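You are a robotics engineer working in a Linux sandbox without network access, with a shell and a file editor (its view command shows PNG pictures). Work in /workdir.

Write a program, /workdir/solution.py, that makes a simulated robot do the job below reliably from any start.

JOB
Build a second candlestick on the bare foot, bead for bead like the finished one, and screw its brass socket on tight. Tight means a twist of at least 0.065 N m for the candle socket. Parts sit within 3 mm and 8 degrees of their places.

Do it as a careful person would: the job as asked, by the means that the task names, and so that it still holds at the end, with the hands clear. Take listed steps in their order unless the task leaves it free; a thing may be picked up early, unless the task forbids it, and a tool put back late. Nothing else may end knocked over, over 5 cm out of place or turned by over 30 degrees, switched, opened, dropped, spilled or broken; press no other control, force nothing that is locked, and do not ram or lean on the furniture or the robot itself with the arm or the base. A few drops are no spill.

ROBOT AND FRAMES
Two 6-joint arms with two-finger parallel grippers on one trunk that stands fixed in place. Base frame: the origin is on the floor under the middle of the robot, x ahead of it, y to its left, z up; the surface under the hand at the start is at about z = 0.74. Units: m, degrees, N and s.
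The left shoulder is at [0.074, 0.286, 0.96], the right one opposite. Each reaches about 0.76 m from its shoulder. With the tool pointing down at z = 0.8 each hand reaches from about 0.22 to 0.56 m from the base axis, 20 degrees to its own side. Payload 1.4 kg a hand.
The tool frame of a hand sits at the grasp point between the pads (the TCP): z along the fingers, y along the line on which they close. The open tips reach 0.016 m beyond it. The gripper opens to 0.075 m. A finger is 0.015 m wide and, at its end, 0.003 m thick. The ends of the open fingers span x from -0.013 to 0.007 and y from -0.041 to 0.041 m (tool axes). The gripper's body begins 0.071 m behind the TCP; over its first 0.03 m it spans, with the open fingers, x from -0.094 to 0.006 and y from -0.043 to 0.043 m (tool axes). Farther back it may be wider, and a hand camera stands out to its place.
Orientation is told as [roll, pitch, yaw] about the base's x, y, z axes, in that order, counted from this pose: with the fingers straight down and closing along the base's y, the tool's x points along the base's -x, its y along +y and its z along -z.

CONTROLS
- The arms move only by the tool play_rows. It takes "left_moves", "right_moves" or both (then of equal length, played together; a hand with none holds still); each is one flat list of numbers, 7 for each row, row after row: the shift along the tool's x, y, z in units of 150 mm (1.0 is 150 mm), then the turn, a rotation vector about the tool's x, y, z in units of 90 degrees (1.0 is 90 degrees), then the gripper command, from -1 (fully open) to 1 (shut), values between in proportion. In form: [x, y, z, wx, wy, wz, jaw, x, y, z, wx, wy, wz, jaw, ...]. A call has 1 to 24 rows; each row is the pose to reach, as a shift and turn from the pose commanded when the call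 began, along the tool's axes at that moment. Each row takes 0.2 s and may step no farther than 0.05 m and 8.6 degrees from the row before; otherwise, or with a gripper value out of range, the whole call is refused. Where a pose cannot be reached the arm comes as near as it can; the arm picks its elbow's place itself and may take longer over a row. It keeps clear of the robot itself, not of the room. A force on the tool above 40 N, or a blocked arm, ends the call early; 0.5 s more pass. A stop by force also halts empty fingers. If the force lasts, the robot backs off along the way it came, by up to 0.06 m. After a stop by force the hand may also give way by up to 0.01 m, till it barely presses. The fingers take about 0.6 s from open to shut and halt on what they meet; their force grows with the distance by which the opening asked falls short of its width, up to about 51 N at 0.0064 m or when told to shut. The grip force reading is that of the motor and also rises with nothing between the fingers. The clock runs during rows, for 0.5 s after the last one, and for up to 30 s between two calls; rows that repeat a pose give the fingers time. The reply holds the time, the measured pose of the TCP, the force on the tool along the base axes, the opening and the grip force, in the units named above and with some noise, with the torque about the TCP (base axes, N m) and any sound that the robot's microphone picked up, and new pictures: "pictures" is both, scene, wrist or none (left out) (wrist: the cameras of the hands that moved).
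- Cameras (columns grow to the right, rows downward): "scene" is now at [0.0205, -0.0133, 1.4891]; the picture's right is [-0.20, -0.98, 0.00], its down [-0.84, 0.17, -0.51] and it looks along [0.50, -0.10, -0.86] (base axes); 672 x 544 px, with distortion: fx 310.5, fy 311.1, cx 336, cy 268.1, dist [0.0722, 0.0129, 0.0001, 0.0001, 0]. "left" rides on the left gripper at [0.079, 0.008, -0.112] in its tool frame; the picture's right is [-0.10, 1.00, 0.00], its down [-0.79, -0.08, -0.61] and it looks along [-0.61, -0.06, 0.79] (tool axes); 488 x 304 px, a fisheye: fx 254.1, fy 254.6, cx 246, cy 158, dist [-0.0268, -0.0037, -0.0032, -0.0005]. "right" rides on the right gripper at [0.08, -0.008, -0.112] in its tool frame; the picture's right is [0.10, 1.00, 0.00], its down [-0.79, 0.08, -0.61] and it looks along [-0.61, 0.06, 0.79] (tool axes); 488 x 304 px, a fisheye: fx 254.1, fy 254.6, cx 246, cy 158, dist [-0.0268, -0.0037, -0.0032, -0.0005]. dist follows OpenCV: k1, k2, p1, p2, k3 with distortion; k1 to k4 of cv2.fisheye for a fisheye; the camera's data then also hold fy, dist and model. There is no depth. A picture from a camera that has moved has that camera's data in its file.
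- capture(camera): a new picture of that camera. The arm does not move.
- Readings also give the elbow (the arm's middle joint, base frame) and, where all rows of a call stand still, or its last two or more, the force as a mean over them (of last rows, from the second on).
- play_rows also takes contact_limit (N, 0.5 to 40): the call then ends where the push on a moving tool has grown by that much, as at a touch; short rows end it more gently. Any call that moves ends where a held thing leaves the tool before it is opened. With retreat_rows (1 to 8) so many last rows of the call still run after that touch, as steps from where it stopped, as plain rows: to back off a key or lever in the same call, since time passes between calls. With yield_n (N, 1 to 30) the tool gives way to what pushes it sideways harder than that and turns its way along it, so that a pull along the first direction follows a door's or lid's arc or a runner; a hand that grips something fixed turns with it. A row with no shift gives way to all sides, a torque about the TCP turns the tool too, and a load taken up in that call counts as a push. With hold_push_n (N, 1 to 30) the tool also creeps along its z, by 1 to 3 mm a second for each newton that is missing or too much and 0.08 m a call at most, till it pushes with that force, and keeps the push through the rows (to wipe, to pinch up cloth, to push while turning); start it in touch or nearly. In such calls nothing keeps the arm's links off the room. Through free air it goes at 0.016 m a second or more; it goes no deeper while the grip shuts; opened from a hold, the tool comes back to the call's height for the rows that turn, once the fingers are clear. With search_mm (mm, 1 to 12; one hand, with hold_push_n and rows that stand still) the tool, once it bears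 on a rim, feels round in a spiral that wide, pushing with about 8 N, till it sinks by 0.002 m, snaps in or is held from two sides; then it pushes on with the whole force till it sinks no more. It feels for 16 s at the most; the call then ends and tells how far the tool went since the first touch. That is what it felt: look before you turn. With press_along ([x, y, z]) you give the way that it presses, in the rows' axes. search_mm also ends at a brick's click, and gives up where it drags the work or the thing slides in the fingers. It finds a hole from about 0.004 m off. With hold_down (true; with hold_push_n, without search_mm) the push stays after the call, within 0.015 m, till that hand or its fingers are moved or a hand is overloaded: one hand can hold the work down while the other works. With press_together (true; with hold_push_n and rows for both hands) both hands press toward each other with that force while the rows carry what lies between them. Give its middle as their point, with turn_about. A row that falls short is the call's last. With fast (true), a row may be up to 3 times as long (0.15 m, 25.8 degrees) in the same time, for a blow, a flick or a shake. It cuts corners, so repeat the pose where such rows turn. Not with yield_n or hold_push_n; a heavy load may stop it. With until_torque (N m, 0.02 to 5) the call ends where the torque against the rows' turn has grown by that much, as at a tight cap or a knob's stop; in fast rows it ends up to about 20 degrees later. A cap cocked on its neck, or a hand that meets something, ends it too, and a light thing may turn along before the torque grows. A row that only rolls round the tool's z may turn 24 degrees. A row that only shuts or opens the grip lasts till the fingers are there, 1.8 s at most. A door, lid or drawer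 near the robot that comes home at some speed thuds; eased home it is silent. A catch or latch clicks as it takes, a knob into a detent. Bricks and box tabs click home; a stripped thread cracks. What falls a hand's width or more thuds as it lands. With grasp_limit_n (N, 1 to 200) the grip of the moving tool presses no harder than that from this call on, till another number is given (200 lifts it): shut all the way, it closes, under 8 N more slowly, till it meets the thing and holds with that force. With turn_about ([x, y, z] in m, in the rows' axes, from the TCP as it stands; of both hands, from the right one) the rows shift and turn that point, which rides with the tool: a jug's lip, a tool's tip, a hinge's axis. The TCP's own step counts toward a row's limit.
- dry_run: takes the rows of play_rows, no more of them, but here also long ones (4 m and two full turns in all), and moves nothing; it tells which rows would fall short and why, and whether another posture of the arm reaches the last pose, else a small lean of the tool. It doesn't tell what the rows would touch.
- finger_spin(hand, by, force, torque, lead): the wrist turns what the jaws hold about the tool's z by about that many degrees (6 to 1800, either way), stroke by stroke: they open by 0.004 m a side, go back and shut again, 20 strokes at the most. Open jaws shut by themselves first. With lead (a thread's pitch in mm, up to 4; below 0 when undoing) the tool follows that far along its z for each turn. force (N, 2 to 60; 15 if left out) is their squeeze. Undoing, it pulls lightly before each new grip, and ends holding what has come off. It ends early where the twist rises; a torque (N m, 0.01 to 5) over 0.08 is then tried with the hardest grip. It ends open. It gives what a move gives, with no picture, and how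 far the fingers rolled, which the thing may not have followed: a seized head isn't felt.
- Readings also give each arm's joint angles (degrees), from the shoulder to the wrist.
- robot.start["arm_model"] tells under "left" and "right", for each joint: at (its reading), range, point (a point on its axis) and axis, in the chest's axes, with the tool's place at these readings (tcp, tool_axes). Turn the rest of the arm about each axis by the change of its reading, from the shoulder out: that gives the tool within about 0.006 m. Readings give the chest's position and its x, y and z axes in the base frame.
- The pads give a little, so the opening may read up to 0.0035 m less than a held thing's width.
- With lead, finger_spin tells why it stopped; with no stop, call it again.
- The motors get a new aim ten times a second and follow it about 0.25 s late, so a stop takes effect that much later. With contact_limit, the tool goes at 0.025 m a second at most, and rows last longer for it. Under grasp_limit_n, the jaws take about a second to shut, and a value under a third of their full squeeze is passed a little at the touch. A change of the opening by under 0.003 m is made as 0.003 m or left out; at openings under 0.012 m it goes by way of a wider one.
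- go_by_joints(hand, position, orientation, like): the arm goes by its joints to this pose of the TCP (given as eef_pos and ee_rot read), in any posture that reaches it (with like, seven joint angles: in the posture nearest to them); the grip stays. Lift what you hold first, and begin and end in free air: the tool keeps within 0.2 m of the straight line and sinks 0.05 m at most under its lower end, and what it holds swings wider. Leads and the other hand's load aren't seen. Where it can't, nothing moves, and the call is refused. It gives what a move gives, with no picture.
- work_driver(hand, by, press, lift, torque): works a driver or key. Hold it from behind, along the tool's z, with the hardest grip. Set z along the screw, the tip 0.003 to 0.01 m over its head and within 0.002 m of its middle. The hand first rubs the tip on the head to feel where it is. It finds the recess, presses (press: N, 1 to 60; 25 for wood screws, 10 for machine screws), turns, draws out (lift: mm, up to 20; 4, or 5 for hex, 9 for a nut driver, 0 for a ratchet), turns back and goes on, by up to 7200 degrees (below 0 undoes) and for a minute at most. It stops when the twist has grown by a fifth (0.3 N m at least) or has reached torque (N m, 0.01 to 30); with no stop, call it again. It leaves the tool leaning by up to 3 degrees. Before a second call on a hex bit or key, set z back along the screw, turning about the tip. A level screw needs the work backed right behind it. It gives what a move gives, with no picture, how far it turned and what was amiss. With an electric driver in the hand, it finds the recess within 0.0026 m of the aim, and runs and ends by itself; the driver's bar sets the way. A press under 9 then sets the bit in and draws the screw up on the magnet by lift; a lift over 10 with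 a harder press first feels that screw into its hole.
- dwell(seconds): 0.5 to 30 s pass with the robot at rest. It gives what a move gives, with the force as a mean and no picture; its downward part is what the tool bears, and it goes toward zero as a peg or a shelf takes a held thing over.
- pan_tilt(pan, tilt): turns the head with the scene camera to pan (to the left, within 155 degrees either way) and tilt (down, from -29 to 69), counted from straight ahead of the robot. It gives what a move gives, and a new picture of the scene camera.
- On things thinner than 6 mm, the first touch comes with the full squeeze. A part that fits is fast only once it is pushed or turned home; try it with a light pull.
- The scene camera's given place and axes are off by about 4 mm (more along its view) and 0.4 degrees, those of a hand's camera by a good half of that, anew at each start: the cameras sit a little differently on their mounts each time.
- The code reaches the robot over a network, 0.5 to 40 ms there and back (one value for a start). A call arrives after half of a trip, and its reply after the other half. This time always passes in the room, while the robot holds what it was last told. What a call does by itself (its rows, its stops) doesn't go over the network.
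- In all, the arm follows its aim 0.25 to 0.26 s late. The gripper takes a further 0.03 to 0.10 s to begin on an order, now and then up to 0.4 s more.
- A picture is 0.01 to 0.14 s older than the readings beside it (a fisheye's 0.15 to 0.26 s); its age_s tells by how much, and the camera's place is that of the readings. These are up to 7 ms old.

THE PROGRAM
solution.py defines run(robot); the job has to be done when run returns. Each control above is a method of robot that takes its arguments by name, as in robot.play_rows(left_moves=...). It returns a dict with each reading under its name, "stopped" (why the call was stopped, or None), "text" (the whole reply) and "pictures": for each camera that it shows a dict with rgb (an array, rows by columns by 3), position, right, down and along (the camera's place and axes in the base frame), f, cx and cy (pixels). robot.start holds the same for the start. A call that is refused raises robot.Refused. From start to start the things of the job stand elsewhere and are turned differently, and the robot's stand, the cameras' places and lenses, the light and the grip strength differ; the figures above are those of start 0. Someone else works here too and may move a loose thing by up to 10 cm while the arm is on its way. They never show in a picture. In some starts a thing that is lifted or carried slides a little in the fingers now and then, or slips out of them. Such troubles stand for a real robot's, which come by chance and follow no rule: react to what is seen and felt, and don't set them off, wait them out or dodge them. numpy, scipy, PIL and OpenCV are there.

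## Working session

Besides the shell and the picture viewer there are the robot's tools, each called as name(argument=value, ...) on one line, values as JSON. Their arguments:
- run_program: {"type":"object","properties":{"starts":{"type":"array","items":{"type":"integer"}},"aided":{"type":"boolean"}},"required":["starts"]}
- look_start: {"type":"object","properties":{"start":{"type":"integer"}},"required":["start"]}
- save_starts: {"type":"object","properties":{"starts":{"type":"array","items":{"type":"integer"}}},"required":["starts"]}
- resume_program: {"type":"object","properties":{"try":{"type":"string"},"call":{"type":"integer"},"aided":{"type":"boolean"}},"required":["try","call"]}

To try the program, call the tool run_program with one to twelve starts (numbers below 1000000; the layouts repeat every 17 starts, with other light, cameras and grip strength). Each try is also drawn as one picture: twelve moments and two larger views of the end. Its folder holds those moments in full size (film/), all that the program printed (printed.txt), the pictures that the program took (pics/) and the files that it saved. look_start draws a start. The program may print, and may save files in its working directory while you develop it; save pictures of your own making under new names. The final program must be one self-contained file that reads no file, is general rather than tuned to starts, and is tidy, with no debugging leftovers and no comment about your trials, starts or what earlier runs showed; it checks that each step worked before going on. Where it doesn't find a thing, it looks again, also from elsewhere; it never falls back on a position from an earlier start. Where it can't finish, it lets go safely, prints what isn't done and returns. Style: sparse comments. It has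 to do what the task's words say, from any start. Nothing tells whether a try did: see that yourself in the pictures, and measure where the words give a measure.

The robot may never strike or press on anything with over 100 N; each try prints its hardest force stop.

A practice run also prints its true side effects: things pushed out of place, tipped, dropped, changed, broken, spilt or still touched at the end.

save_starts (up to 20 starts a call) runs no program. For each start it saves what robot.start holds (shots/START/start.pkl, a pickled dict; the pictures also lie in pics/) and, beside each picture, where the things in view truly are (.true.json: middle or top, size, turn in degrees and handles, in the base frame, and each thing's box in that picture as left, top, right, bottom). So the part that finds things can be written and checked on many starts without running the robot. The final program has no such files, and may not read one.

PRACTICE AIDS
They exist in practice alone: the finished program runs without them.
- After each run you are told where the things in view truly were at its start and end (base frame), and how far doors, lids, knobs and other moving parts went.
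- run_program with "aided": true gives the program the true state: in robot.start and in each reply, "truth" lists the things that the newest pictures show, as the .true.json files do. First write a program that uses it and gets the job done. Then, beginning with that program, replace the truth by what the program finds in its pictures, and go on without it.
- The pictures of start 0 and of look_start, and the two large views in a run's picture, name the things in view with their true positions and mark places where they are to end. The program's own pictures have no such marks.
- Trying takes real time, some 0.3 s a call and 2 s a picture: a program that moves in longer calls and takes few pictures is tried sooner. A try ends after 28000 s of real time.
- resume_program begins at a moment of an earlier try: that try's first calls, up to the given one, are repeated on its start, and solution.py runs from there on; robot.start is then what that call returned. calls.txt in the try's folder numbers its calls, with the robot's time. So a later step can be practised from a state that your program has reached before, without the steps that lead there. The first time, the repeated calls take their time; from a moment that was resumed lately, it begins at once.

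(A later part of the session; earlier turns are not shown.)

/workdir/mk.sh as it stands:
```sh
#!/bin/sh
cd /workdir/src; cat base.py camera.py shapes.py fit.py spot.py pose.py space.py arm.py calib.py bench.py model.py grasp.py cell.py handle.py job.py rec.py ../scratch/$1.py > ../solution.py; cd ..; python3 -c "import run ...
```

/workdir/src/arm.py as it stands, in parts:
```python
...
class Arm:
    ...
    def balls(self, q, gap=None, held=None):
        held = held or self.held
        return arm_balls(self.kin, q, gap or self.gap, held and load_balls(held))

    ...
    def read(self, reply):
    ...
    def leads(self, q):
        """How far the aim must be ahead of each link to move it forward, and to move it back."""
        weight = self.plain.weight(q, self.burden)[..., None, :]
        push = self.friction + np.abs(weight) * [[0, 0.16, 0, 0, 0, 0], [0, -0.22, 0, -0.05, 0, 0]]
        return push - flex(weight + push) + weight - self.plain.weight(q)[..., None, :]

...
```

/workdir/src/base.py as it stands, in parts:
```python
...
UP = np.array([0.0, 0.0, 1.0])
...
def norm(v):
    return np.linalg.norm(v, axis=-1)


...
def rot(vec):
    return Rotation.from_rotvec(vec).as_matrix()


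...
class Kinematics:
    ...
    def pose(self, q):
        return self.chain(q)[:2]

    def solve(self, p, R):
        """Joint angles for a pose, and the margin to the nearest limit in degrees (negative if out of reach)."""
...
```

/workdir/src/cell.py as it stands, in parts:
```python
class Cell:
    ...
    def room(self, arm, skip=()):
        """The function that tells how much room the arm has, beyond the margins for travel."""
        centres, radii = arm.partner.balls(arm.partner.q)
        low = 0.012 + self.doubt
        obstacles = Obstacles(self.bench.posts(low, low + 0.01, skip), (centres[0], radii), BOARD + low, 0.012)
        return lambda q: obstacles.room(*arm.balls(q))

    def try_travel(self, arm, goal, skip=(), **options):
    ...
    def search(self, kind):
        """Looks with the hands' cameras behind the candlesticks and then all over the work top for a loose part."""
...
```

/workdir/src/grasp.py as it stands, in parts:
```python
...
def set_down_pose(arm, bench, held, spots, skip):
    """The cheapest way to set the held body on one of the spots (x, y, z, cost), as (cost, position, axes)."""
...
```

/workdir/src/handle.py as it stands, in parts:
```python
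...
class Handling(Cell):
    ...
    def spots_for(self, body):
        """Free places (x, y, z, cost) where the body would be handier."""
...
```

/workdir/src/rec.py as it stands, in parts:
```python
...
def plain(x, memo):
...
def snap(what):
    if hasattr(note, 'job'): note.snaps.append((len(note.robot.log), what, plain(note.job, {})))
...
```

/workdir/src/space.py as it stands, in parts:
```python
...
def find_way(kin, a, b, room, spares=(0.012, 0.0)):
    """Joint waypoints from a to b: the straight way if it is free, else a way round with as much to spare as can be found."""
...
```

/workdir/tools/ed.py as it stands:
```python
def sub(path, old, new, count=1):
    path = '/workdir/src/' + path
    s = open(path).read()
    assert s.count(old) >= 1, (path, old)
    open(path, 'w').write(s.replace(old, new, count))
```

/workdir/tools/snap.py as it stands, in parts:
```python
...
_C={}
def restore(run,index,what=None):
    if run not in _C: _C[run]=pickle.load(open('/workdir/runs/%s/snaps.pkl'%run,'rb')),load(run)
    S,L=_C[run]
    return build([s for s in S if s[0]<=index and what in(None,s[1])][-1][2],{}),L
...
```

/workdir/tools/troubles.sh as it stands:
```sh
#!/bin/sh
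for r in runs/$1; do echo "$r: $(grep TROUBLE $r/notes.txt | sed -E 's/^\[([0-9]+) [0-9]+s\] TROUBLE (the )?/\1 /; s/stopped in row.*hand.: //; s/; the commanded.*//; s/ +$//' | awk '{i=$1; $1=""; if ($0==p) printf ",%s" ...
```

```bash
cd /workdir && ./mk.sh e14 && sed -n '/def weight/,/^    def [a-z]*(self, p/p' src/base.py | head -30; cat > scratch/l1.py <<'E'
import sys,glob,os,re; sys.path.insert(0,'/workdir/tools')
from snap import *
import snap
data=[]
for d in sorted(glob.glob('runs/02[5-9]*')):
    run=os.path.basename(d); snap._C.clear()
    txt=open(d+'/notes.txt').read()
    for m in re.finditer(r'grip foot (\w+).*\n(?:(?!.*TROUBLE).*\n)*?\[(\d+) \d+s\] closed.*\n\[(\d+) \d+s\] held',txt):
        side,i=m.group(1),int(m.group(3))
        job,L=restore(run,i,'held'); a=[x for x in job.arms if x.side==side][0]
        aim=a.aim.copy(); prev=a.motor.copy()
        for k in range(i,i+6):
            name,kw,r,_=L[k]
            if name!='play_rows' or side+'_moves' not in kw or r['stopped']: break
            row=np.array(kw[side+'_moves']).reshape(-1,7)
            if row[-1,6]<0.9: break
            p0,R0=a.plain.pose(aim)
            aims=[a.plain.solve(p0+R0@x[:3]*.15,R0@rot(x[3:6]*math.pi/2))[0] for x in row]
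            last=aims[-1]-aims[max(-8,-len(aims))]; aim=aims[-1]
            if len(row)<5: continue
            a.aim=aim; a.read(r); lead=a.leads(a.q)
            exp=np.where(last>0,*lead)
            miss=np.where(np.abs(last)>0.5,(aim-a.q)-exp,0)
            dz=(a.kin.pose(a.q+miss)[0]-a.kin.pose(a.q)[0])[2]
            nxt=L[k+1][1].get(side+'_moves',[])
            if len(nxt)>0 and row.shape[0]>=5 and a.kin.pose(a.q)[0][2]>0.88:
                print(run[4:],k+1,len(row),a.q[1:4].round(),'move',last[1:4].round(1),'lag',(aim-a.q)[1:4].round(1),'miss',miss[1:4].round(1),'dz %.0f'%(dz*1000),'z %.3f'%a.kin.pose(a.q)[0][2])
E
python3 scratch/l1.py
```

```text
    def weight(self, q, load=0.0):
        """The torque that holds each joint against gravity, as the degrees of aim that its motor needs for it."""
        p, R, (elbow, upper, lower, _) = self.chain(q[..., None, :] + np.vstack([np.zeros(6), 0.01 * np.eye(6)]))
        moment = 1.25 * elbow[..., 2] - 1.13 * upper[..., 2] + 2.93 * lower[..., 2] + R[..., 2, :] @ [-0.0046, 0, 0.0675]
        moment = moment + load * p[..., 2]
        return 9.81 * (moment[..., 1:] - moment[..., :1]) / math.radians(0.01) / np.radians([80, 80, 80, 10, 10, 10])
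start0 72 24 [45. 54. 63.] move [ 6.9 -5.4 -1.6] lag [-0.8 -3.6 -2.6] miss [-0.4 -1.2  0. ] dz 9 z 0.927
start0 73 8 [50. 49. 62.] move [ 3.4 -2.3 -0.5] lag [-1.5 -1.7 -2.9] miss [-1.2  0.7  0. ] dz 7 z 0.908
start3 70 16 [  4. 113.  42.] move [-11.6  15.6  -4. ] lag [-3.8 -0.5 -2.8] miss [-0.5 -0.1 -0.2] dz 3 z 0.922
start4 74 24 [ -1. 116.  36.] move [-17.7  23.8  -5.3] lag [-3.5 -0.9 -4.8] miss [-0.1 -0.5 -0.9] dz 5 z 0.942
start4 75 9 [-17. 136.  31.] move [-10.   13.4  -3. ] lag [-3.  -0.9 -3.8] miss [-0.4 -0.4  0.2] dz 4 z 0.912
start6 71 24 [  7. 106.  35.] move [-16.4  24.4  -6.9] lag [-4.  -0.5 -5.9] miss [-0.2  0.  -1.3] dz 4 z 0.957
start6 72 12 [-14. 138.  23.] move [-9.  14.2 -5.2] lag [-3.2 -0.3 -5.7] miss [-0.5  0.1 -0.8] dz 3 z 0.912
start7 77 24 [  3. 116.  47.] move [-12.9  18.6  -5.4] lag [-3.3 -0.3 -3.1] miss [-0.3  0.  -1.4] dz 2 z 0.921
start7 78 6 [ -3. 124.  45.] move [-3.9  5.6 -1.6] lag [-3.1 -0.1 -3.1] miss [-0.4  0.2 -1.4] dz 2 z 0.912
start8 72 24 [52. 48. 45.] move [ 4.5 -7.   0.2] lag [-1.  -3.9 -3.7] miss [-0.5 -1.1  0. ] dz 13 z 0.929
start8 73 16 [61. 38. 43.] move [ 2.8 -2.8 -0.5] lag [-2.  -2.2 -6.9] miss [-1.4  0.6 -1.7] dz 16 z 0.900
start10 74 24 [38. 70. 57.] move [-1.7  2.7 -1.6] lag [-5.4 -0.1 -2.9] miss [-0.8  0.4 -0.8] dz 5 z 0.912
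start10 75 6 [37. 72. 56.] move [-0.5  0.8 -0.4] lag [-5.3 -0.5 -2.6] miss [ 0.  -0.1  0. ] dz 0 z 0.910
start11 70 10 [ 12. 105.  47.] move [-11.5  14.6  -4. ] lag [-3.7 -0.8 -2.4] miss [-0.3 -0.4 -0.1] dz 4 z 0.923
start12 72 17 [ -1. 121.  40.] move [-5.8  6.5 -1.4] lag [-3.4 -0.7 -3. ] miss [-0.3 -0.3 -0. ] dz 3 z 0.913
start13 74 24 [ 10. 106.  45.] move [-9.  12.5 -3.3] lag [-4.1 -0.3 -3.6] miss [-0.5  0.3 -0.8] dz 2 z 0.927
start13 75 11 [ -2. 122.  40.] move [-5.8  8.1 -2.1] lag [-3.3 -0.5 -3.1] miss [-0.3  0.  -0.2] dz 2 z 0.914
start14 72 24 [43. 55. 53.] move [  4.5   3.5 -10.1] lag [-1.3 -0.8 -4.2] miss [-0.7 -0.2 -0.2] dz 8 z 0.942
start14 73 13 [44. 63. 33.] move [ 0.3  3.5 -8.9] lag [-1.7 -0.2 -6.9] miss [ 0.   0.5 -1.5] dz -0 z 0.912
start15 71 24 [51. 55. 35.] move [ 4.7 -7.1  2.8] lag [-1.5 -2.7 -4.5] miss [-0.9  0.  -1.8] dz 13 z 0.916
start15 72 10 [56. 48. 38.] move [ 3.1 -4.4  1.8] lag [-1.1 -3.8 -3.8] miss [-0.5 -1.1 -1.2] dz 16 z 0.900
start16 70 12 [  6. 111.  41.] move [-10.   11.9  -2.1] lag [-3.8 -0.7 -2.6] miss [-0.3 -0.3  0.4] dz 3 z 0.923
start9 94 15 [  3. 117.  43.] move [-7.2  8.5  1.5] lag [-3.6 -0.4 -0.6] miss [-0.4 -0.1 -0.5] dz 3 z 0.913
start1 84 24 [ -7. 127.  42.] move [-4.1  4.   1.8] lag [-2.9 -0.8 -0.4] miss [-0.1 -0.5 -0.3] dz 3 z 0.912
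start15 82 24 [  9. 105.  20.] move [-19.1  25.9  -5.8] lag [-4.9 -0.8 -7.2] miss [-0.6 -0.  -1. ] dz 7 z 0.970
start15 83 15 [-23. 146.  10.] move [-9.8 13.4 -3. ] lag [-3.1 -0.4 -7.1] miss [-0.4  0.4 -0.8] dz 1 z 0.912
start2 74 24 [55. 48. 41.] move [ 4.7 -8.5  3.6] lag [-0.7 -4.6 -2.6] miss [-0.1 -1.6 -0.1] dz 12 z 0.905
start2 75 11 [60. 38. 45.] move [ 2.6 -4.8  2. ] lag [-0.7 -4.7 -2.4] miss [-0.2 -1.7  0. ] dz 13 z 0.902
start3 76 24 [24. 72. 56.] move [-13.8  16.   -8.9] lag [-5.1 -0.2 -6.7] miss [-0.7  0.3 -2.7] dz 8 z 1.014
start3 77 20 [ -5. 126.  44.] move [-6.  12.4 -1.6] lag [-2.6 -0.7 -3. ] miss [-0.1 -0.5 -0.8] dz 3 z 0.913
start5 76 24 [  0. 119.  35.] move [-16.9  25.1  -7.4] lag [-3.7 -0.3 -4.9] miss [-0.5  0.3 -1.3] dz 3 z 0.929
start5 77 6 [ -8. 129.  32.] move [-4.7  6.9 -2. ] lag [-3.  -0.5 -4.6] miss [-0.3  0.1 -1. ] dz 2 z 0.914
start8 70 24 [  3. 120.  38.] move [-16.8  26.4 -11. ] lag [-4.  -0.5 -4.5] miss [-0.9 -0.2 -1.6] dz 8 z 0.911
start9 71 19 [  3. 118.  42.] move [-8.  10.3 -0.2] lag [-3.5 -0.7 -2.8] miss [-0.3 -0.4  0. ] dz 4 z 0.911
start203 70 13 [  6. 111.  42.] move [-10.   11.5  -1.8] lag [-4.2 -0.2 -2.8] miss [-0.8  0.3  0. ] dz 3 z 0.923
start215 72 10 [ 14. 102.  49.] move [-9.4 11.8 -2.8] lag [-4.2 -0.2 -2.9] miss [-0.6 -0.1 -0.8] dz 4 z 0.922
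start300 70 11 [ 12. 106.  47.] move [-10.8  13.5  -3.7] lag [-4.  -0.2 -3. ] miss [-0.6  0.  -0.8] dz 4 z 0.920
start301 73 15 [ -1. 121.  39.] move [-7.6  8.6 -2.2] lag [-3.5 -0.5 -3.2] miss [-0.4  0.  -0.2] dz 2 z 0.914
start302 78 24 [  9. 108.  43.] move [-9.2 12.8 -3.2] lag [-4.1 -0.6 -3.2] miss [-0.5 -0.1 -0.4] dz 4 z 0.924
start302 79 10 [ -2. 122.  39.] move [-5.9  8.2 -2.1] lag [-3.4 -0.7 -2.8] miss [-0.3 -0.3 -0. ] dz 3 z 0.912
start304 68 24 [51. 53. 38.] move [ 0.8 -1.9  3.2] lag [-1.3 -3.4 -4.1] miss [-0.7 -0.7 -1.6] dz 16 z 0.922
start304 69 14 [55. 48. 44.] move [ 1.4 -1.8  2.6] lag [-1.2 -3.2 -3.4] miss [-0.7 -0.6 -1.4] dz 13 z 0.904
start305 68 12 [  6. 112.  41.] move [-10.1  11.9  -2.3] lag [-4.  -0.5 -3. ] miss [-0.5 -0.1 -0.3] dz 3 z 0.922
start306 184 20 [-20. 138.  37.] move [-12.8  15.1  -3.2] lag [-2.2 -0.6 -4.1] miss [ 0.1 -0.3 -0.6] dz 2 z 0.914
start307 70 24 [ -8. 128.  43.] move [-6.9  8.2 -1.2] lag [-2.8 -0.6 -3. ] miss [-0.1 -0.4 -0.6] dz 3 z 0.913
start308 81 24 [54. 49. 40.] move [ 4.7 -8.6  3.7] lag [-1.1 -3.8 -3. ] miss [-0.6 -0.9 -0.5] dz 12 z 0.905
start308 82 11 [60. 37. 45.] move [ 2.6 -4.8  2.1] lag [-1.8 -2.3 -4. ] miss [-1.3  0.7 -1.6] dz 13 z 0.903
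start309 75 24 [33. 63. 63.] move [-10.9  13.7  -5.8] lag [-5.1 -0.8 -4.8] miss [-0.3 -0.4 -1.7] dz 7 z 0.984
start309 76 20 [ -6. 126.  45.] move [-7.4 13.6 -2.9] lag [-2.6 -0.7 -2.9] miss [ 0.1 -0.4 -0.7] dz 2 z 0.916
start310 74 24 [ -1. 114.  39.] move [-18.4  24.   -3.7] lag [-3.7 -0.4 -4.2] miss [-0.3  0.1 -0.3] dz 2 z 0.950
start310 75 10 [-19. 138.  35.] move [-10.3  13.5  -2.1] lag [-2.9 -0.6 -3.7] miss [-0.4 -0.1  0.1] dz 2 z 0.914
start311 72 24 [ -2. 122.  35.] move [-16.9  25.3  -7.6] lag [-3.5 -0.4 -5.4] miss [-0.3  0.  -1.9] dz 4 z 0.923
start311 73 5 [ -7. 129.  32.] move [-2.3  3.5 -1. ] lag [-3.2 -0.4 -4.4] miss [-0.3  0.  -0.7] dz 2 z 0.914
```

```bash
cd /workdir && cat > /tmp/p1.py <<'E'
import sys; sys.path.insert(0,'/workdir/tools')
from ed import sub
sub('cell.py',"""        return lambda q: obstacles.room(*arm.balls(q))
""","""        ceiling = 1.02 if arm.burden > 0 else 2.0  # the soft joints sag too far to lift the heavy foot over the candlestick
        return lambda q: np.minimum(obstacles.room(*arm.balls(q)), ceiling - arm.kin.pose(q)[0][..., 2])
""")
E
python3 /tmp/p1.py && ./mk.sh e14 && cat > scratch/l2.py <<'E'
import sys,glob,os,re,time; sys.path.insert(0,'/workdir/tools')
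from snap import *
import snap
for d in sorted(glob.glob('runs/02[79]*')):
    run=os.path.basename(d); snap._C.clear()
    txt=open(d+'/notes.txt').read()
    m=re.search(r'grip foot (\w+).*\n(?:(?!.*TROUBLE).*\n)*?\[(\d+) \d+s\] closed.*\n\[(\d+) \d+s\] held',txt)
    if not m: continue
    job,L=restore(run,int(m.group(3)),'held'); a=[x for x in job.arms if x.side==m.group(1)][0]; b=job.bench; b.upset=False
    down=set_down_pose(a,b,a.held,job.spots_for(b.foot),[b.foot]); t0=time.time()
    way=find_way(a.kin,a.q,a.kin.solve(down[1]+0.06*UP,down[2])[0],job.room(a,[b.foot]))
    print(run,way and (len(way),round(max(a.kin.pose(q)[0][2] for q in way),3)),round(time.time()-t0,1),end='; ')
E
python3 scratch/l2.py
```

```text
027_start1 (2, np.float64(0.915)) 0.0; 027_start15 (2, np.float64(0.913)) 0.0; 027_start2 (2, np.float64(0.915)) 0.0; 027_start3 (8, np.float64(0.981)) 0.7; 027_start5 (2, np.float64(0.917)) 0.0; 027_start8 (2, np.float64(0.914)) 0.0; 027_start9 (2, np.float64(0.915)) 0.0; 029_start300 (2, np.float64(0.923)) 0.0; 029_start301 (2, np.float64(0.916)) 0.0; 029_start302 (2, np.float64(0.917)) 0.0; 029_start303 (8, np.float64(0.959)) 0.4; 029_start304 (10, np.float64(0.938)) 0.2; 029_start305 (2, np.float64(0.925)) 0.0; 029_start306 (10, np.float64(0.979)) 0.5; 029_start307 (2, np.float64(0.919)) 0.0; 029_start308 (2, np.float64(0.915)) 0.0; 029_start309 (10, np.float64(0.98)) 0.5; 029_start310 (2, np.float64(0.916)) 0.0; 029_start311 (2, np.float64(0.916)) 0.0; 
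```

run_program(starts=[304,306,303,312,313,314,315,316], aided=true)

```text
start 304: the program ran to its end; ended at 1446 s after 619 calls; force stops 0; side effects: none; picture: runs/031_start304/film.png
truly, at the start (base frame, m): candlestick foot middle [0.597, 0.08, 0.834], turned 90.0 degrees; blue round bead middle [0.36, 0.262, 0.754], turned -57.0 degrees; brass spacer bead middle [0.401, 0.137, 0.751], turned 135.0 degrees; red bicone bead middle [0.395, 0.027, 0.752], turned -148.0 degrees; white disc bead middle [0.427, 0.204, 0.756], turned -113.0 degrees; green barrel bead middle [0.608, -0.134, 0.764], turned -14.0 degrees; brass spacer bead middle [0.582, 0.159, 0.755], turned 60.0 degrees; orange round bead middle [0.461, 0.05, 0.761], turned 21.0 degrees; candle socket middle [0.517, -0.134, 0.769], turned -128.0 degrees; finished candlestick middle [0.567, 0.237, 0.848], turned -90.0 degrees; black barrel bead middle [0.515, 0.147, 0.764], turned -90.0 degrees; purple round bead middle [0.455, -0.165, 0.764], turned -90.0 degrees; blue project board middle [0.515, 0.047, 0.745], turned -90.0 degrees
truly, at the end (base frame, m): candlestick foot middle [0.355, -0.232, 0.824], turned 22.0 degrees; blue round bead middle [0.356, -0.232, 0.776], turned -160.0 degrees; brass spacer bead middle [0.356, -0.233, 0.795], turned 111.0 degrees; red bicone bead middle [0.355, -0.231, 0.813], turned -168.0 degrees; white disc bead middle [0.355, -0.231, 0.831], turned 140.0 degrees; green barrel bead middle [0.354, -0.231, 0.851], turned 138.0 degrees; brass spacer bead middle [0.355, -0.232, 0.87], turned 173.0 degrees; orange round bead middle [0.355, -0.232, 0.887], turned 62.0 degrees; candle socket middle [0.355, -0.232, 0.917],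 turned -99.0 degrees; purple round bead middle [0.455, -0.165, 0.764], turned -90.0 degrees
The candlestick is built and its socket is tight.

start 306: the program ran to its end; ended at 1303 s after 550 calls; force stops 0; side effects: none; picture: runs/031_start306/film.png
truly, at the start (base frame, m): candlestick foot middle [0.493, -0.074, 0.834], turned -90.0 degrees; blue round bead middle [0.482, -0.306, 0.764], turned -47.0 degrees; brass spacer bead middle [0.407, -0.034, 0.755], turned 4.0 degrees; red bicone bead middle [0.258, -0.185, 0.752], turned -60.0 degrees; white disc bead middle [0.364, 0.111, 0.756], turned -81.0 degrees; green barrel bead middle [0.299, -0.063, 0.754], turned -167.0 degrees; brass spacer bead middle [0.345, 0.057, 0.755], turned -96.0 degrees; orange round bead middle [0.346, -0.114, 0.761], turned 62.0 degrees; candle socket middle [0.533, -0.222, 0.761], turned 115.0 degrees; blue project board middle [0.418, -0.096, 0.745], turned -92.0 degrees; black barrel bead middle [0.422, 0.004, 0.764], turned -92.0 degrees; purple round bead middle [0.35, -0.305, 0.764], turned -92.0 degrees; finished candlestick middle [0.477, 0.092, 0.848], turned -92.0 degrees
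truly, at the end (base frame, m): candlestick foot middle [0.255, 0.124, 0.824], turned -69.0 degrees; blue round bead middle [0.255, 0.124, 0.776], turned 3.0 degrees; brass spacer bead middle [0.254, 0.124, 0.87], turned 47.0 degrees; red bicone bead middle [0.254, 0.123, 0.813], turned -160.0 degrees; white disc bead middle [0.256, 0.124, 0.831], turned -58.0 degrees; green barrel bead middle [0.254, 0.125, 0.851], turned 130.0 degrees; brass spacer bead middle [0.255, 0.123, 0.795], turned -94.0 degrees; orange round bead middle [0.254, 0.124, 0.887], turned 147.0 degrees; candle socket middle [0.255, 0.124, 0.917], turned -123.0 degrees; purple round bead middle [0.35, -0.305, 0.764], turned -92.0 degrees
The candlestick is built and its socket is tight.

start 303: the program ran to its end; ended at 1497 s after 622 calls; force stops 0; side effects: none; picture: runs/031_start303/film.png
truly, at the start (base frame, m): candlestick foot middle [0.576, -0.045, 0.834], turned 79.0 degrees; blue round bead middle [0.277, -0.207, 0.757], turned 83.0 degrees; brass spacer bead middle [0.396, 0.109, 0.755], turned 121.0 degrees; red bicone bead middle [0.398, -0.04, 0.762], turned 155.0 degrees; white disc bead middle [0.381, -0.174, 0.756], turned 102.0 degrees; green barrel bead middle [0.475, -0.215, 0.764], turned 85.0 degrees; brass spacer bead middle [0.442, -0.152, 0.755], turned -85.0 degrees; orange round bead middle [0.577, -0.229, 0.761], turned 69.0 degrees; candle socket middle [0.508, -0.161, 0.769], turned -68.0 degrees; purple round bead middle [0.421, -0.284, 0.764], turned -88.0 degrees; black barrel bead middle [0.47, 0.03, 0.764], turned -88.0 degrees; finished candlestick middle [0.518, 0.122, 0.848], turned -88.0 degrees; blue project board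 middle [0.473, -0.07, 0.745], turned -88.0 degrees
truly, at the end (base frame, m): candlestick foot middle [0.307, 0.211, 0.824], turned 113.0 degrees; blue round bead middle [0.307, 0.211, 0.776], turned -126.0 degrees; brass spacer bead middle [0.307, 0.211, 0.795], turned 156.0 degrees; red bicone bead middle [0.307, 0.212, 0.813], turned 125.0 degrees; white disc bead middle [0.307, 0.211, 0.831], turned -32.0 degrees; green barrel bead middle [0.306, 0.212, 0.851], turned -130.0 degrees; brass spacer bead middle [0.308, 0.211, 0.87], turned -11.0 degrees; orange round bead middle [0.307, 0.212, 0.887], turned 113.0 degrees; candle socket middle [0.307, 0.211, 0.917], turned 56.0 degrees; purple round bead middle [0.421, -0.284, 0.764], turned -88.0 degrees
The candlestick is built and its socket is tight.

start 312: the program ran to its end; ended at 1407 s after 587 calls; force stops 0; side effects: none; picture: runs/031_start312/film.png
truly, at the start (base frame, m): candlestick foot middle [0.561, -0.064, 0.834], turned 95.0 degrees; blue round bead middle [0.413, -0.171, 0.764], turned -142.0 degrees; brass spacer bead middle [0.574, 0.015, 0.755], turned 172.0 degrees; red bicone bead middle [0.391, -0.111, 0.752], turned 171.0 degrees; white disc bead middle [0.441, 0.171, 0.754], turned -105.0 degrees; green barrel bead middle [0.475, -0.044, 0.764], turned 128.0 degrees; brass spacer bead middle [0.424, 0.028, 0.755], turned -6.0 degrees; orange round bead middle [0.58, -0.294, 0.761], turned 178.0 degrees; candle socket middle [0.527, -0.199, 0.769], turned 27.0 degrees; purple round bead middle [0.455, -0.296, 0.764], turned -89.0 degrees; finished candlestick middle [0.557, 0.109, 0.848], turned -89.0 degrees; black barrel bead middle [0.507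, 0.018, 0.764], turned -89.0 degrees; blue project board middle [0.51, -0.082, 0.745], turned -89.0 degrees
truly, at the end (base frame, m): candlestick foot middle [0.359, 0.317, 0.824], turned 104.0 degrees; blue round bead middle [0.36, 0.318, 0.776], turned -104.0 degrees; brass spacer bead middle [0.359, 0.318, 0.87], turned 138.0 degrees; red bicone bead middle [0.359, 0.317, 0.813], turned 142.0 degrees; white disc bead middle [0.359, 0.317, 0.831], turned -49.0 degrees; green barrel bead middle [0.358, 0.318, 0.851], turned 137.0 degrees; brass spacer bead middle [0.359, 0.317, 0.795], turned -8.0 degrees; orange round bead middle [0.358, 0.318, 0.887], turned -132.0 degrees; candle socket middle [0.359, 0.317, 0.917], turned 117.0 degrees; purple round bead middle [0.455, -0.296, 0.764], turned -89.0 degrees
The candlestick is built and its socket is tight.

start 313: the program ran to its end; ended at 1574 s after 701 calls; force stops 0; side effects: none; picture: runs/031_start313/film.png
truly, at the start (base frame, m): candlestick foot middle [0.427, 0.003, 0.834], turned -169.0 degrees; blue round bead middle [0.293, -0.223, 0.754], turned 106.0 degrees; brass spacer bead middle [0.299, 0.081, 0.755], turned -31.0 degrees; red bicone bead middle [0.423, -0.219, 0.762], turned 158.0 degrees; white disc bead middle [0.298, 0.231, 0.756], turned -157.0 degrees; green barrel bead middle [0.341, 0.156, 0.764], turned -174.0 degrees; brass spacer bead middle [0.295, -0.035, 0.751], turned -122.0 degrees; orange round bead middle [0.372, -0.115, 0.761], turned 176.0 degrees; candle socket middle [0.533, -0.139, 0.76], turned 109.0 degrees; finished candlestick middle [0.448, 0.192, 0.848], turned -87.0 degrees; black barrel bead middle [0.402, 0.099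, 0.764], turned -87.0 degrees; blue project board middle [0.408, -0.001, 0.745], turned -87.0 degrees; purple round bead middle [0.36, -0.216, 0.764], turned -87.0 degrees
truly, at the end (base frame, m): candlestick foot middle [0.306, -0.373, 0.824], turned 126.0 degrees; blue round bead middle [0.306, -0.373, 0.776], turned 72.0 degrees; brass spacer bead middle [0.305, -0.372, 0.795], turned -53.0 degrees; red bicone bead middle [0.306, -0.373, 0.813], turned 78.0 degrees; white disc bead middle [0.306, -0.373, 0.831], turned 149.0 degrees; green barrel bead middle [0.306, -0.373, 0.851], turned 140.0 degrees; brass spacer bead middle [0.307, -0.373, 0.87], turned 162.0 degrees; orange round bead middle [0.307, -0.373, 0.887], turned 129.0 degrees; candle socket middle [0.306, -0.373, 0.917], turned 141.0 degrees; purple round bead middle [0.36, -0.216, 0.764], turned -87.0 degrees; finished candlestick middle [0.448, 0.192, 0.848], turned -87.0 degrees
The candlestick is built and its socket is tight.

start 314: the program ran to its end; ended at 1393 s after 586 calls; force stops 0; side effects: none; picture: runs/031_start314/film.png
truly, at the start (base frame, m): candlestick foot middle [0.545, 0.097, 0.831], turned 130.0 degrees; blue round bead middle [0.344, 0.101, 0.764], turned 108.0 degrees; brass spacer bead middle [0.416, -0.095, 0.755], turned 175.0 degrees; red bicone bead middle [0.419, 0.059, 0.762], turned 0.0 degrees; white disc bead middle [0.354, 0.017, 0.756], turned -126.0 degrees; green barrel bead middle [0.397, -0.158, 0.764], turned 6.0 degrees; brass spacer bead middle [0.469, -0.209, 0.752], turned -155.0 degrees; orange round bead middle [0.26, -0.101, 0.751], turned -11.0 degrees; candle socket middle [0.515, -0.036, 0.769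], turned -58.0 degrees; purple round bead middle [0.355, -0.165, 0.764], turned -90.0 degrees; black barrel bead middle [0.415, 0.147, 0.764], turned -90.0 degrees; blue project board middle [0.415, 0.047, 0.745], turned -90.0 degrees; finished candlestick middle [0.467, 0.237, 0.848], turned -90.0 degrees
truly, at the end (base frame, m): candlestick foot middle [0.306, 0.359, 0.824], turned -147.0 degrees; blue round bead middle [0.306, 0.359, 0.776], turned 154.0 degrees; brass spacer bead middle [0.306, 0.359, 0.795], turned -98.0 degrees; red bicone bead middle [0.306, 0.359, 0.813], turned 43.0 degrees; white disc bead middle [0.305, 0.358, 0.831], turned -73.0 degrees; green barrel bead middle [0.306, 0.358, 0.851], turned 86.0 degrees; brass spacer bead middle [0.305, 0.359, 0.87], turned 60.0 degrees; orange round bead middle [0.306, 0.358, 0.887], turned 59.0 degrees; candle socket middle [0.306, 0.359, 0.917], turned 79.0 degrees; finished candlestick middle [0.467, 0.237, 0.848], turned -90.0 degrees; purple round bead middle [0.355, -0.165, 0.764], turned -90.0 degrees
The candlestick is built and its socket is tight.

start 315: the program ran to its end; ended at 1382 s after 592 calls; force stops 0; side effects: none; picture: runs/031_start315/film.png
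truly, at the start (base frame, m): candlestick foot middle [0.341, -0.056, 0.832], turned 161.0 degrees; blue round bead middle [0.444, -0.352, 0.754], turned 163.0 degrees; brass spacer bead middle [0.347, -0.155, 0.752], turned -103.0 degrees; red bicone bead middle [0.468, -0.01, 0.762], turned -102.0 degrees; white disc bead middle [0.389, 0.038, 0.756], turned -94.0 degrees; green barrel bead middle [0.478, -0.186, 0.764], turned 1.0 degrees; brass spacer bead middle [0.454, -0.132, 0.755], turned 117.0 degrees; orange round bead middle [0.56, -0.143, 0.761], turned -29.0 degrees; candle socket middle [0.568, 0.043, 0.769], turned -156.0 degrees; black barrel bead middle [0.473, 0.049, 0.764], turned -94.0 degrees; finished candlestick middle [0.532, 0.135, 0.848], turned -94.0 degrees; blue project board middle [0.466, -0.051, 0.745], turned -94.0 degrees; purple round bead middle [0.39, -0.258, 0.764], turned -94.0 degrees
truly, at the end (base frame, m): candlestick foot middle [0.304, 0.131, 0.824], turned 178.0 degrees; blue round bead middle [0.303, 0.132, 0.776], turned -155.0 degrees; brass spacer bead middle [0.305, 0.131, 0.795], turned -15.0 degrees; red bicone bead middle [0.303, 0.131, 0.813], turned -8.0 degrees; white disc bead middle [0.303, 0.131, 0.831], turned -99.0 degrees; green barrel bead middle [0.303, 0.132, 0.851], turned 16.0 degrees; brass spacer bead middle [0.303, 0.132, 0.87], turned 134.0 degrees; orange round bead middle [0.303, 0.131, 0.887], turned -14.0 degrees; candle socket middle [0.304, 0.131, 0.917], turned -88.0 degrees; purple round bead middle [0.39, -0.258, 0.764], turned -94.0 degrees
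The candlestick is built and its socket is tight.

start 316: the program ran to its end; ended at 1352 s after 579 calls; force stops 0; side effects: none; picture: runs/031_start316/film.png
truly, at the start (base frame, m): candlestick foot middle [0.503, -0.124, 0.834], turned 160.0 degrees; blue round bead middle [0.311, -0.156, 0.764], turned -149.0 degrees; brass spacer bead middle [0.363, 0.001, 0.755], turned -44.0 degrees; red bicone bead middle [0.293, -0.222, 0.752], turned -69.0 degrees; white disc bead middle [0.458, -0.018, 0.756], turned -65.0 degrees; green barrel bead middle [0.374, -0.149, 0.764], turned 177.0 degrees; brass spacer bead middle [0.489, -0.264, 0.755], turned -60.0 degrees; orange round bead middle [0.355, 0.165, 0.761], turned 101.0 degrees; candle socket middle [0.3, -0.039, 0.76], turned -59.0 degrees; purple round bead middle [0.352, -0.256, 0.764], turned -92.0 degrees; black barrel bead middle [0.422, 0.054, 0.764], turned -92.0 degrees; blue project board middle [0.419, -0.046, 0.745], turned -92.0 degrees; finished candlestick middle [0.476, 0.142, 0.848], turned -92.0 degrees
truly, at the end (base frame, m): candlestick foot middle [0.255, 0.157, 0.824], turned -171.0 degrees; blue round bead middle [0.255, 0.156, 0.776], turned -43.0 degrees; brass spacer bead middle [0.255, 0.157, 0.795], turned -44.0 degrees; red bicone bead middle [0.255, 0.156, 0.813], turned 24.0 degrees; white disc bead middle [0.255, 0.157, 0.831], turned -173.0 degrees; green barrel bead middle [0.256, 0.157, 0.851], turned -159.0 degrees; brass spacer bead middle [0.256, 0.157, 0.87], turned -15.0 degrees; orange round bead middle [0.256, 0.156, 0.887], turned 131.0 degrees; candle socket middle [0.255, 0.157, 0.917], turned -1.0 degrees; purple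 round bead middle [0.352, -0.256, 0.764], turned -92.0 degrees
The candlestick is built and its socket is tight.
```

```bash
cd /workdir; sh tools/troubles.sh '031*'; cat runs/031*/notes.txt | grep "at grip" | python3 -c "
import sys,re,numpy as np
A=[]
for l in sys.stdin:
    m=re.search(r'at grip \[(.*?)\] ([0-9.]+)',l); A.append([*map(float,m.group(1).split()),float(m.group(2))])
A=np.array(A); n=np.linalg.norm(A[:,:3],axis=1); print(len(A),np.percentile(n,[50,90,99]).round(1),np.percentile(A[:,3],[1,10,50]).round(2)); print(A[n>2.5])"; grep -h "gap" runs/031*/notes.txt
```

```text
runs/031_start303: 
runs/031_start304:  | fingers do not get round the green part @280
runs/031_start306: 
runs/031_start312: 
runs/031_start313:  | spacer part does not go on the rod @214 | spacer part is not on the rod @231
runs/031_start314:  | left arm was stopped: the held thing left the tool @390
runs/031_start315: 
runs/031_start316:  | a foot is not where it was seen @88 | right arm cannot go straight there @192,227 | foot is not where it was seen @335
96 [0.7 1.6 2.3] [0.31 0.53 0.7 ]
[[-1.6    -1.      2.1     0.6874]]
[623 1492s] gap -0.1904 dz 93 yaw 303 t0 foot [0.307, 0.211] 113
[620 1441s] gap -1.6646 dz 93 yaw 239 t0 foot [0.355, -0.232] 22
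[550 1296s] gap -0.9363 dz 93 yaw 306 t0 foot [0.255, 0.124] -69
[588 1403s] gap -0.6036 dz 93 yaw 13 t0 foot [0.359, 0.317] 104
[702 1569s] gap -0.7878 dz 93 yaw 15 t0 foot [0.306, -0.373] 126
[587 1389s] gap -0.3705 dz 93 yaw 226 t0 foot [0.306, 0.359] -147
[593 1376s] gap -1.0861 dz 93 yaw 94 t0 foot [0.304, 0.131] 178
[580 1347s] gap -1.2895 dz 93 yaw 170 t0 foot [0.255, 0.157] -171
```

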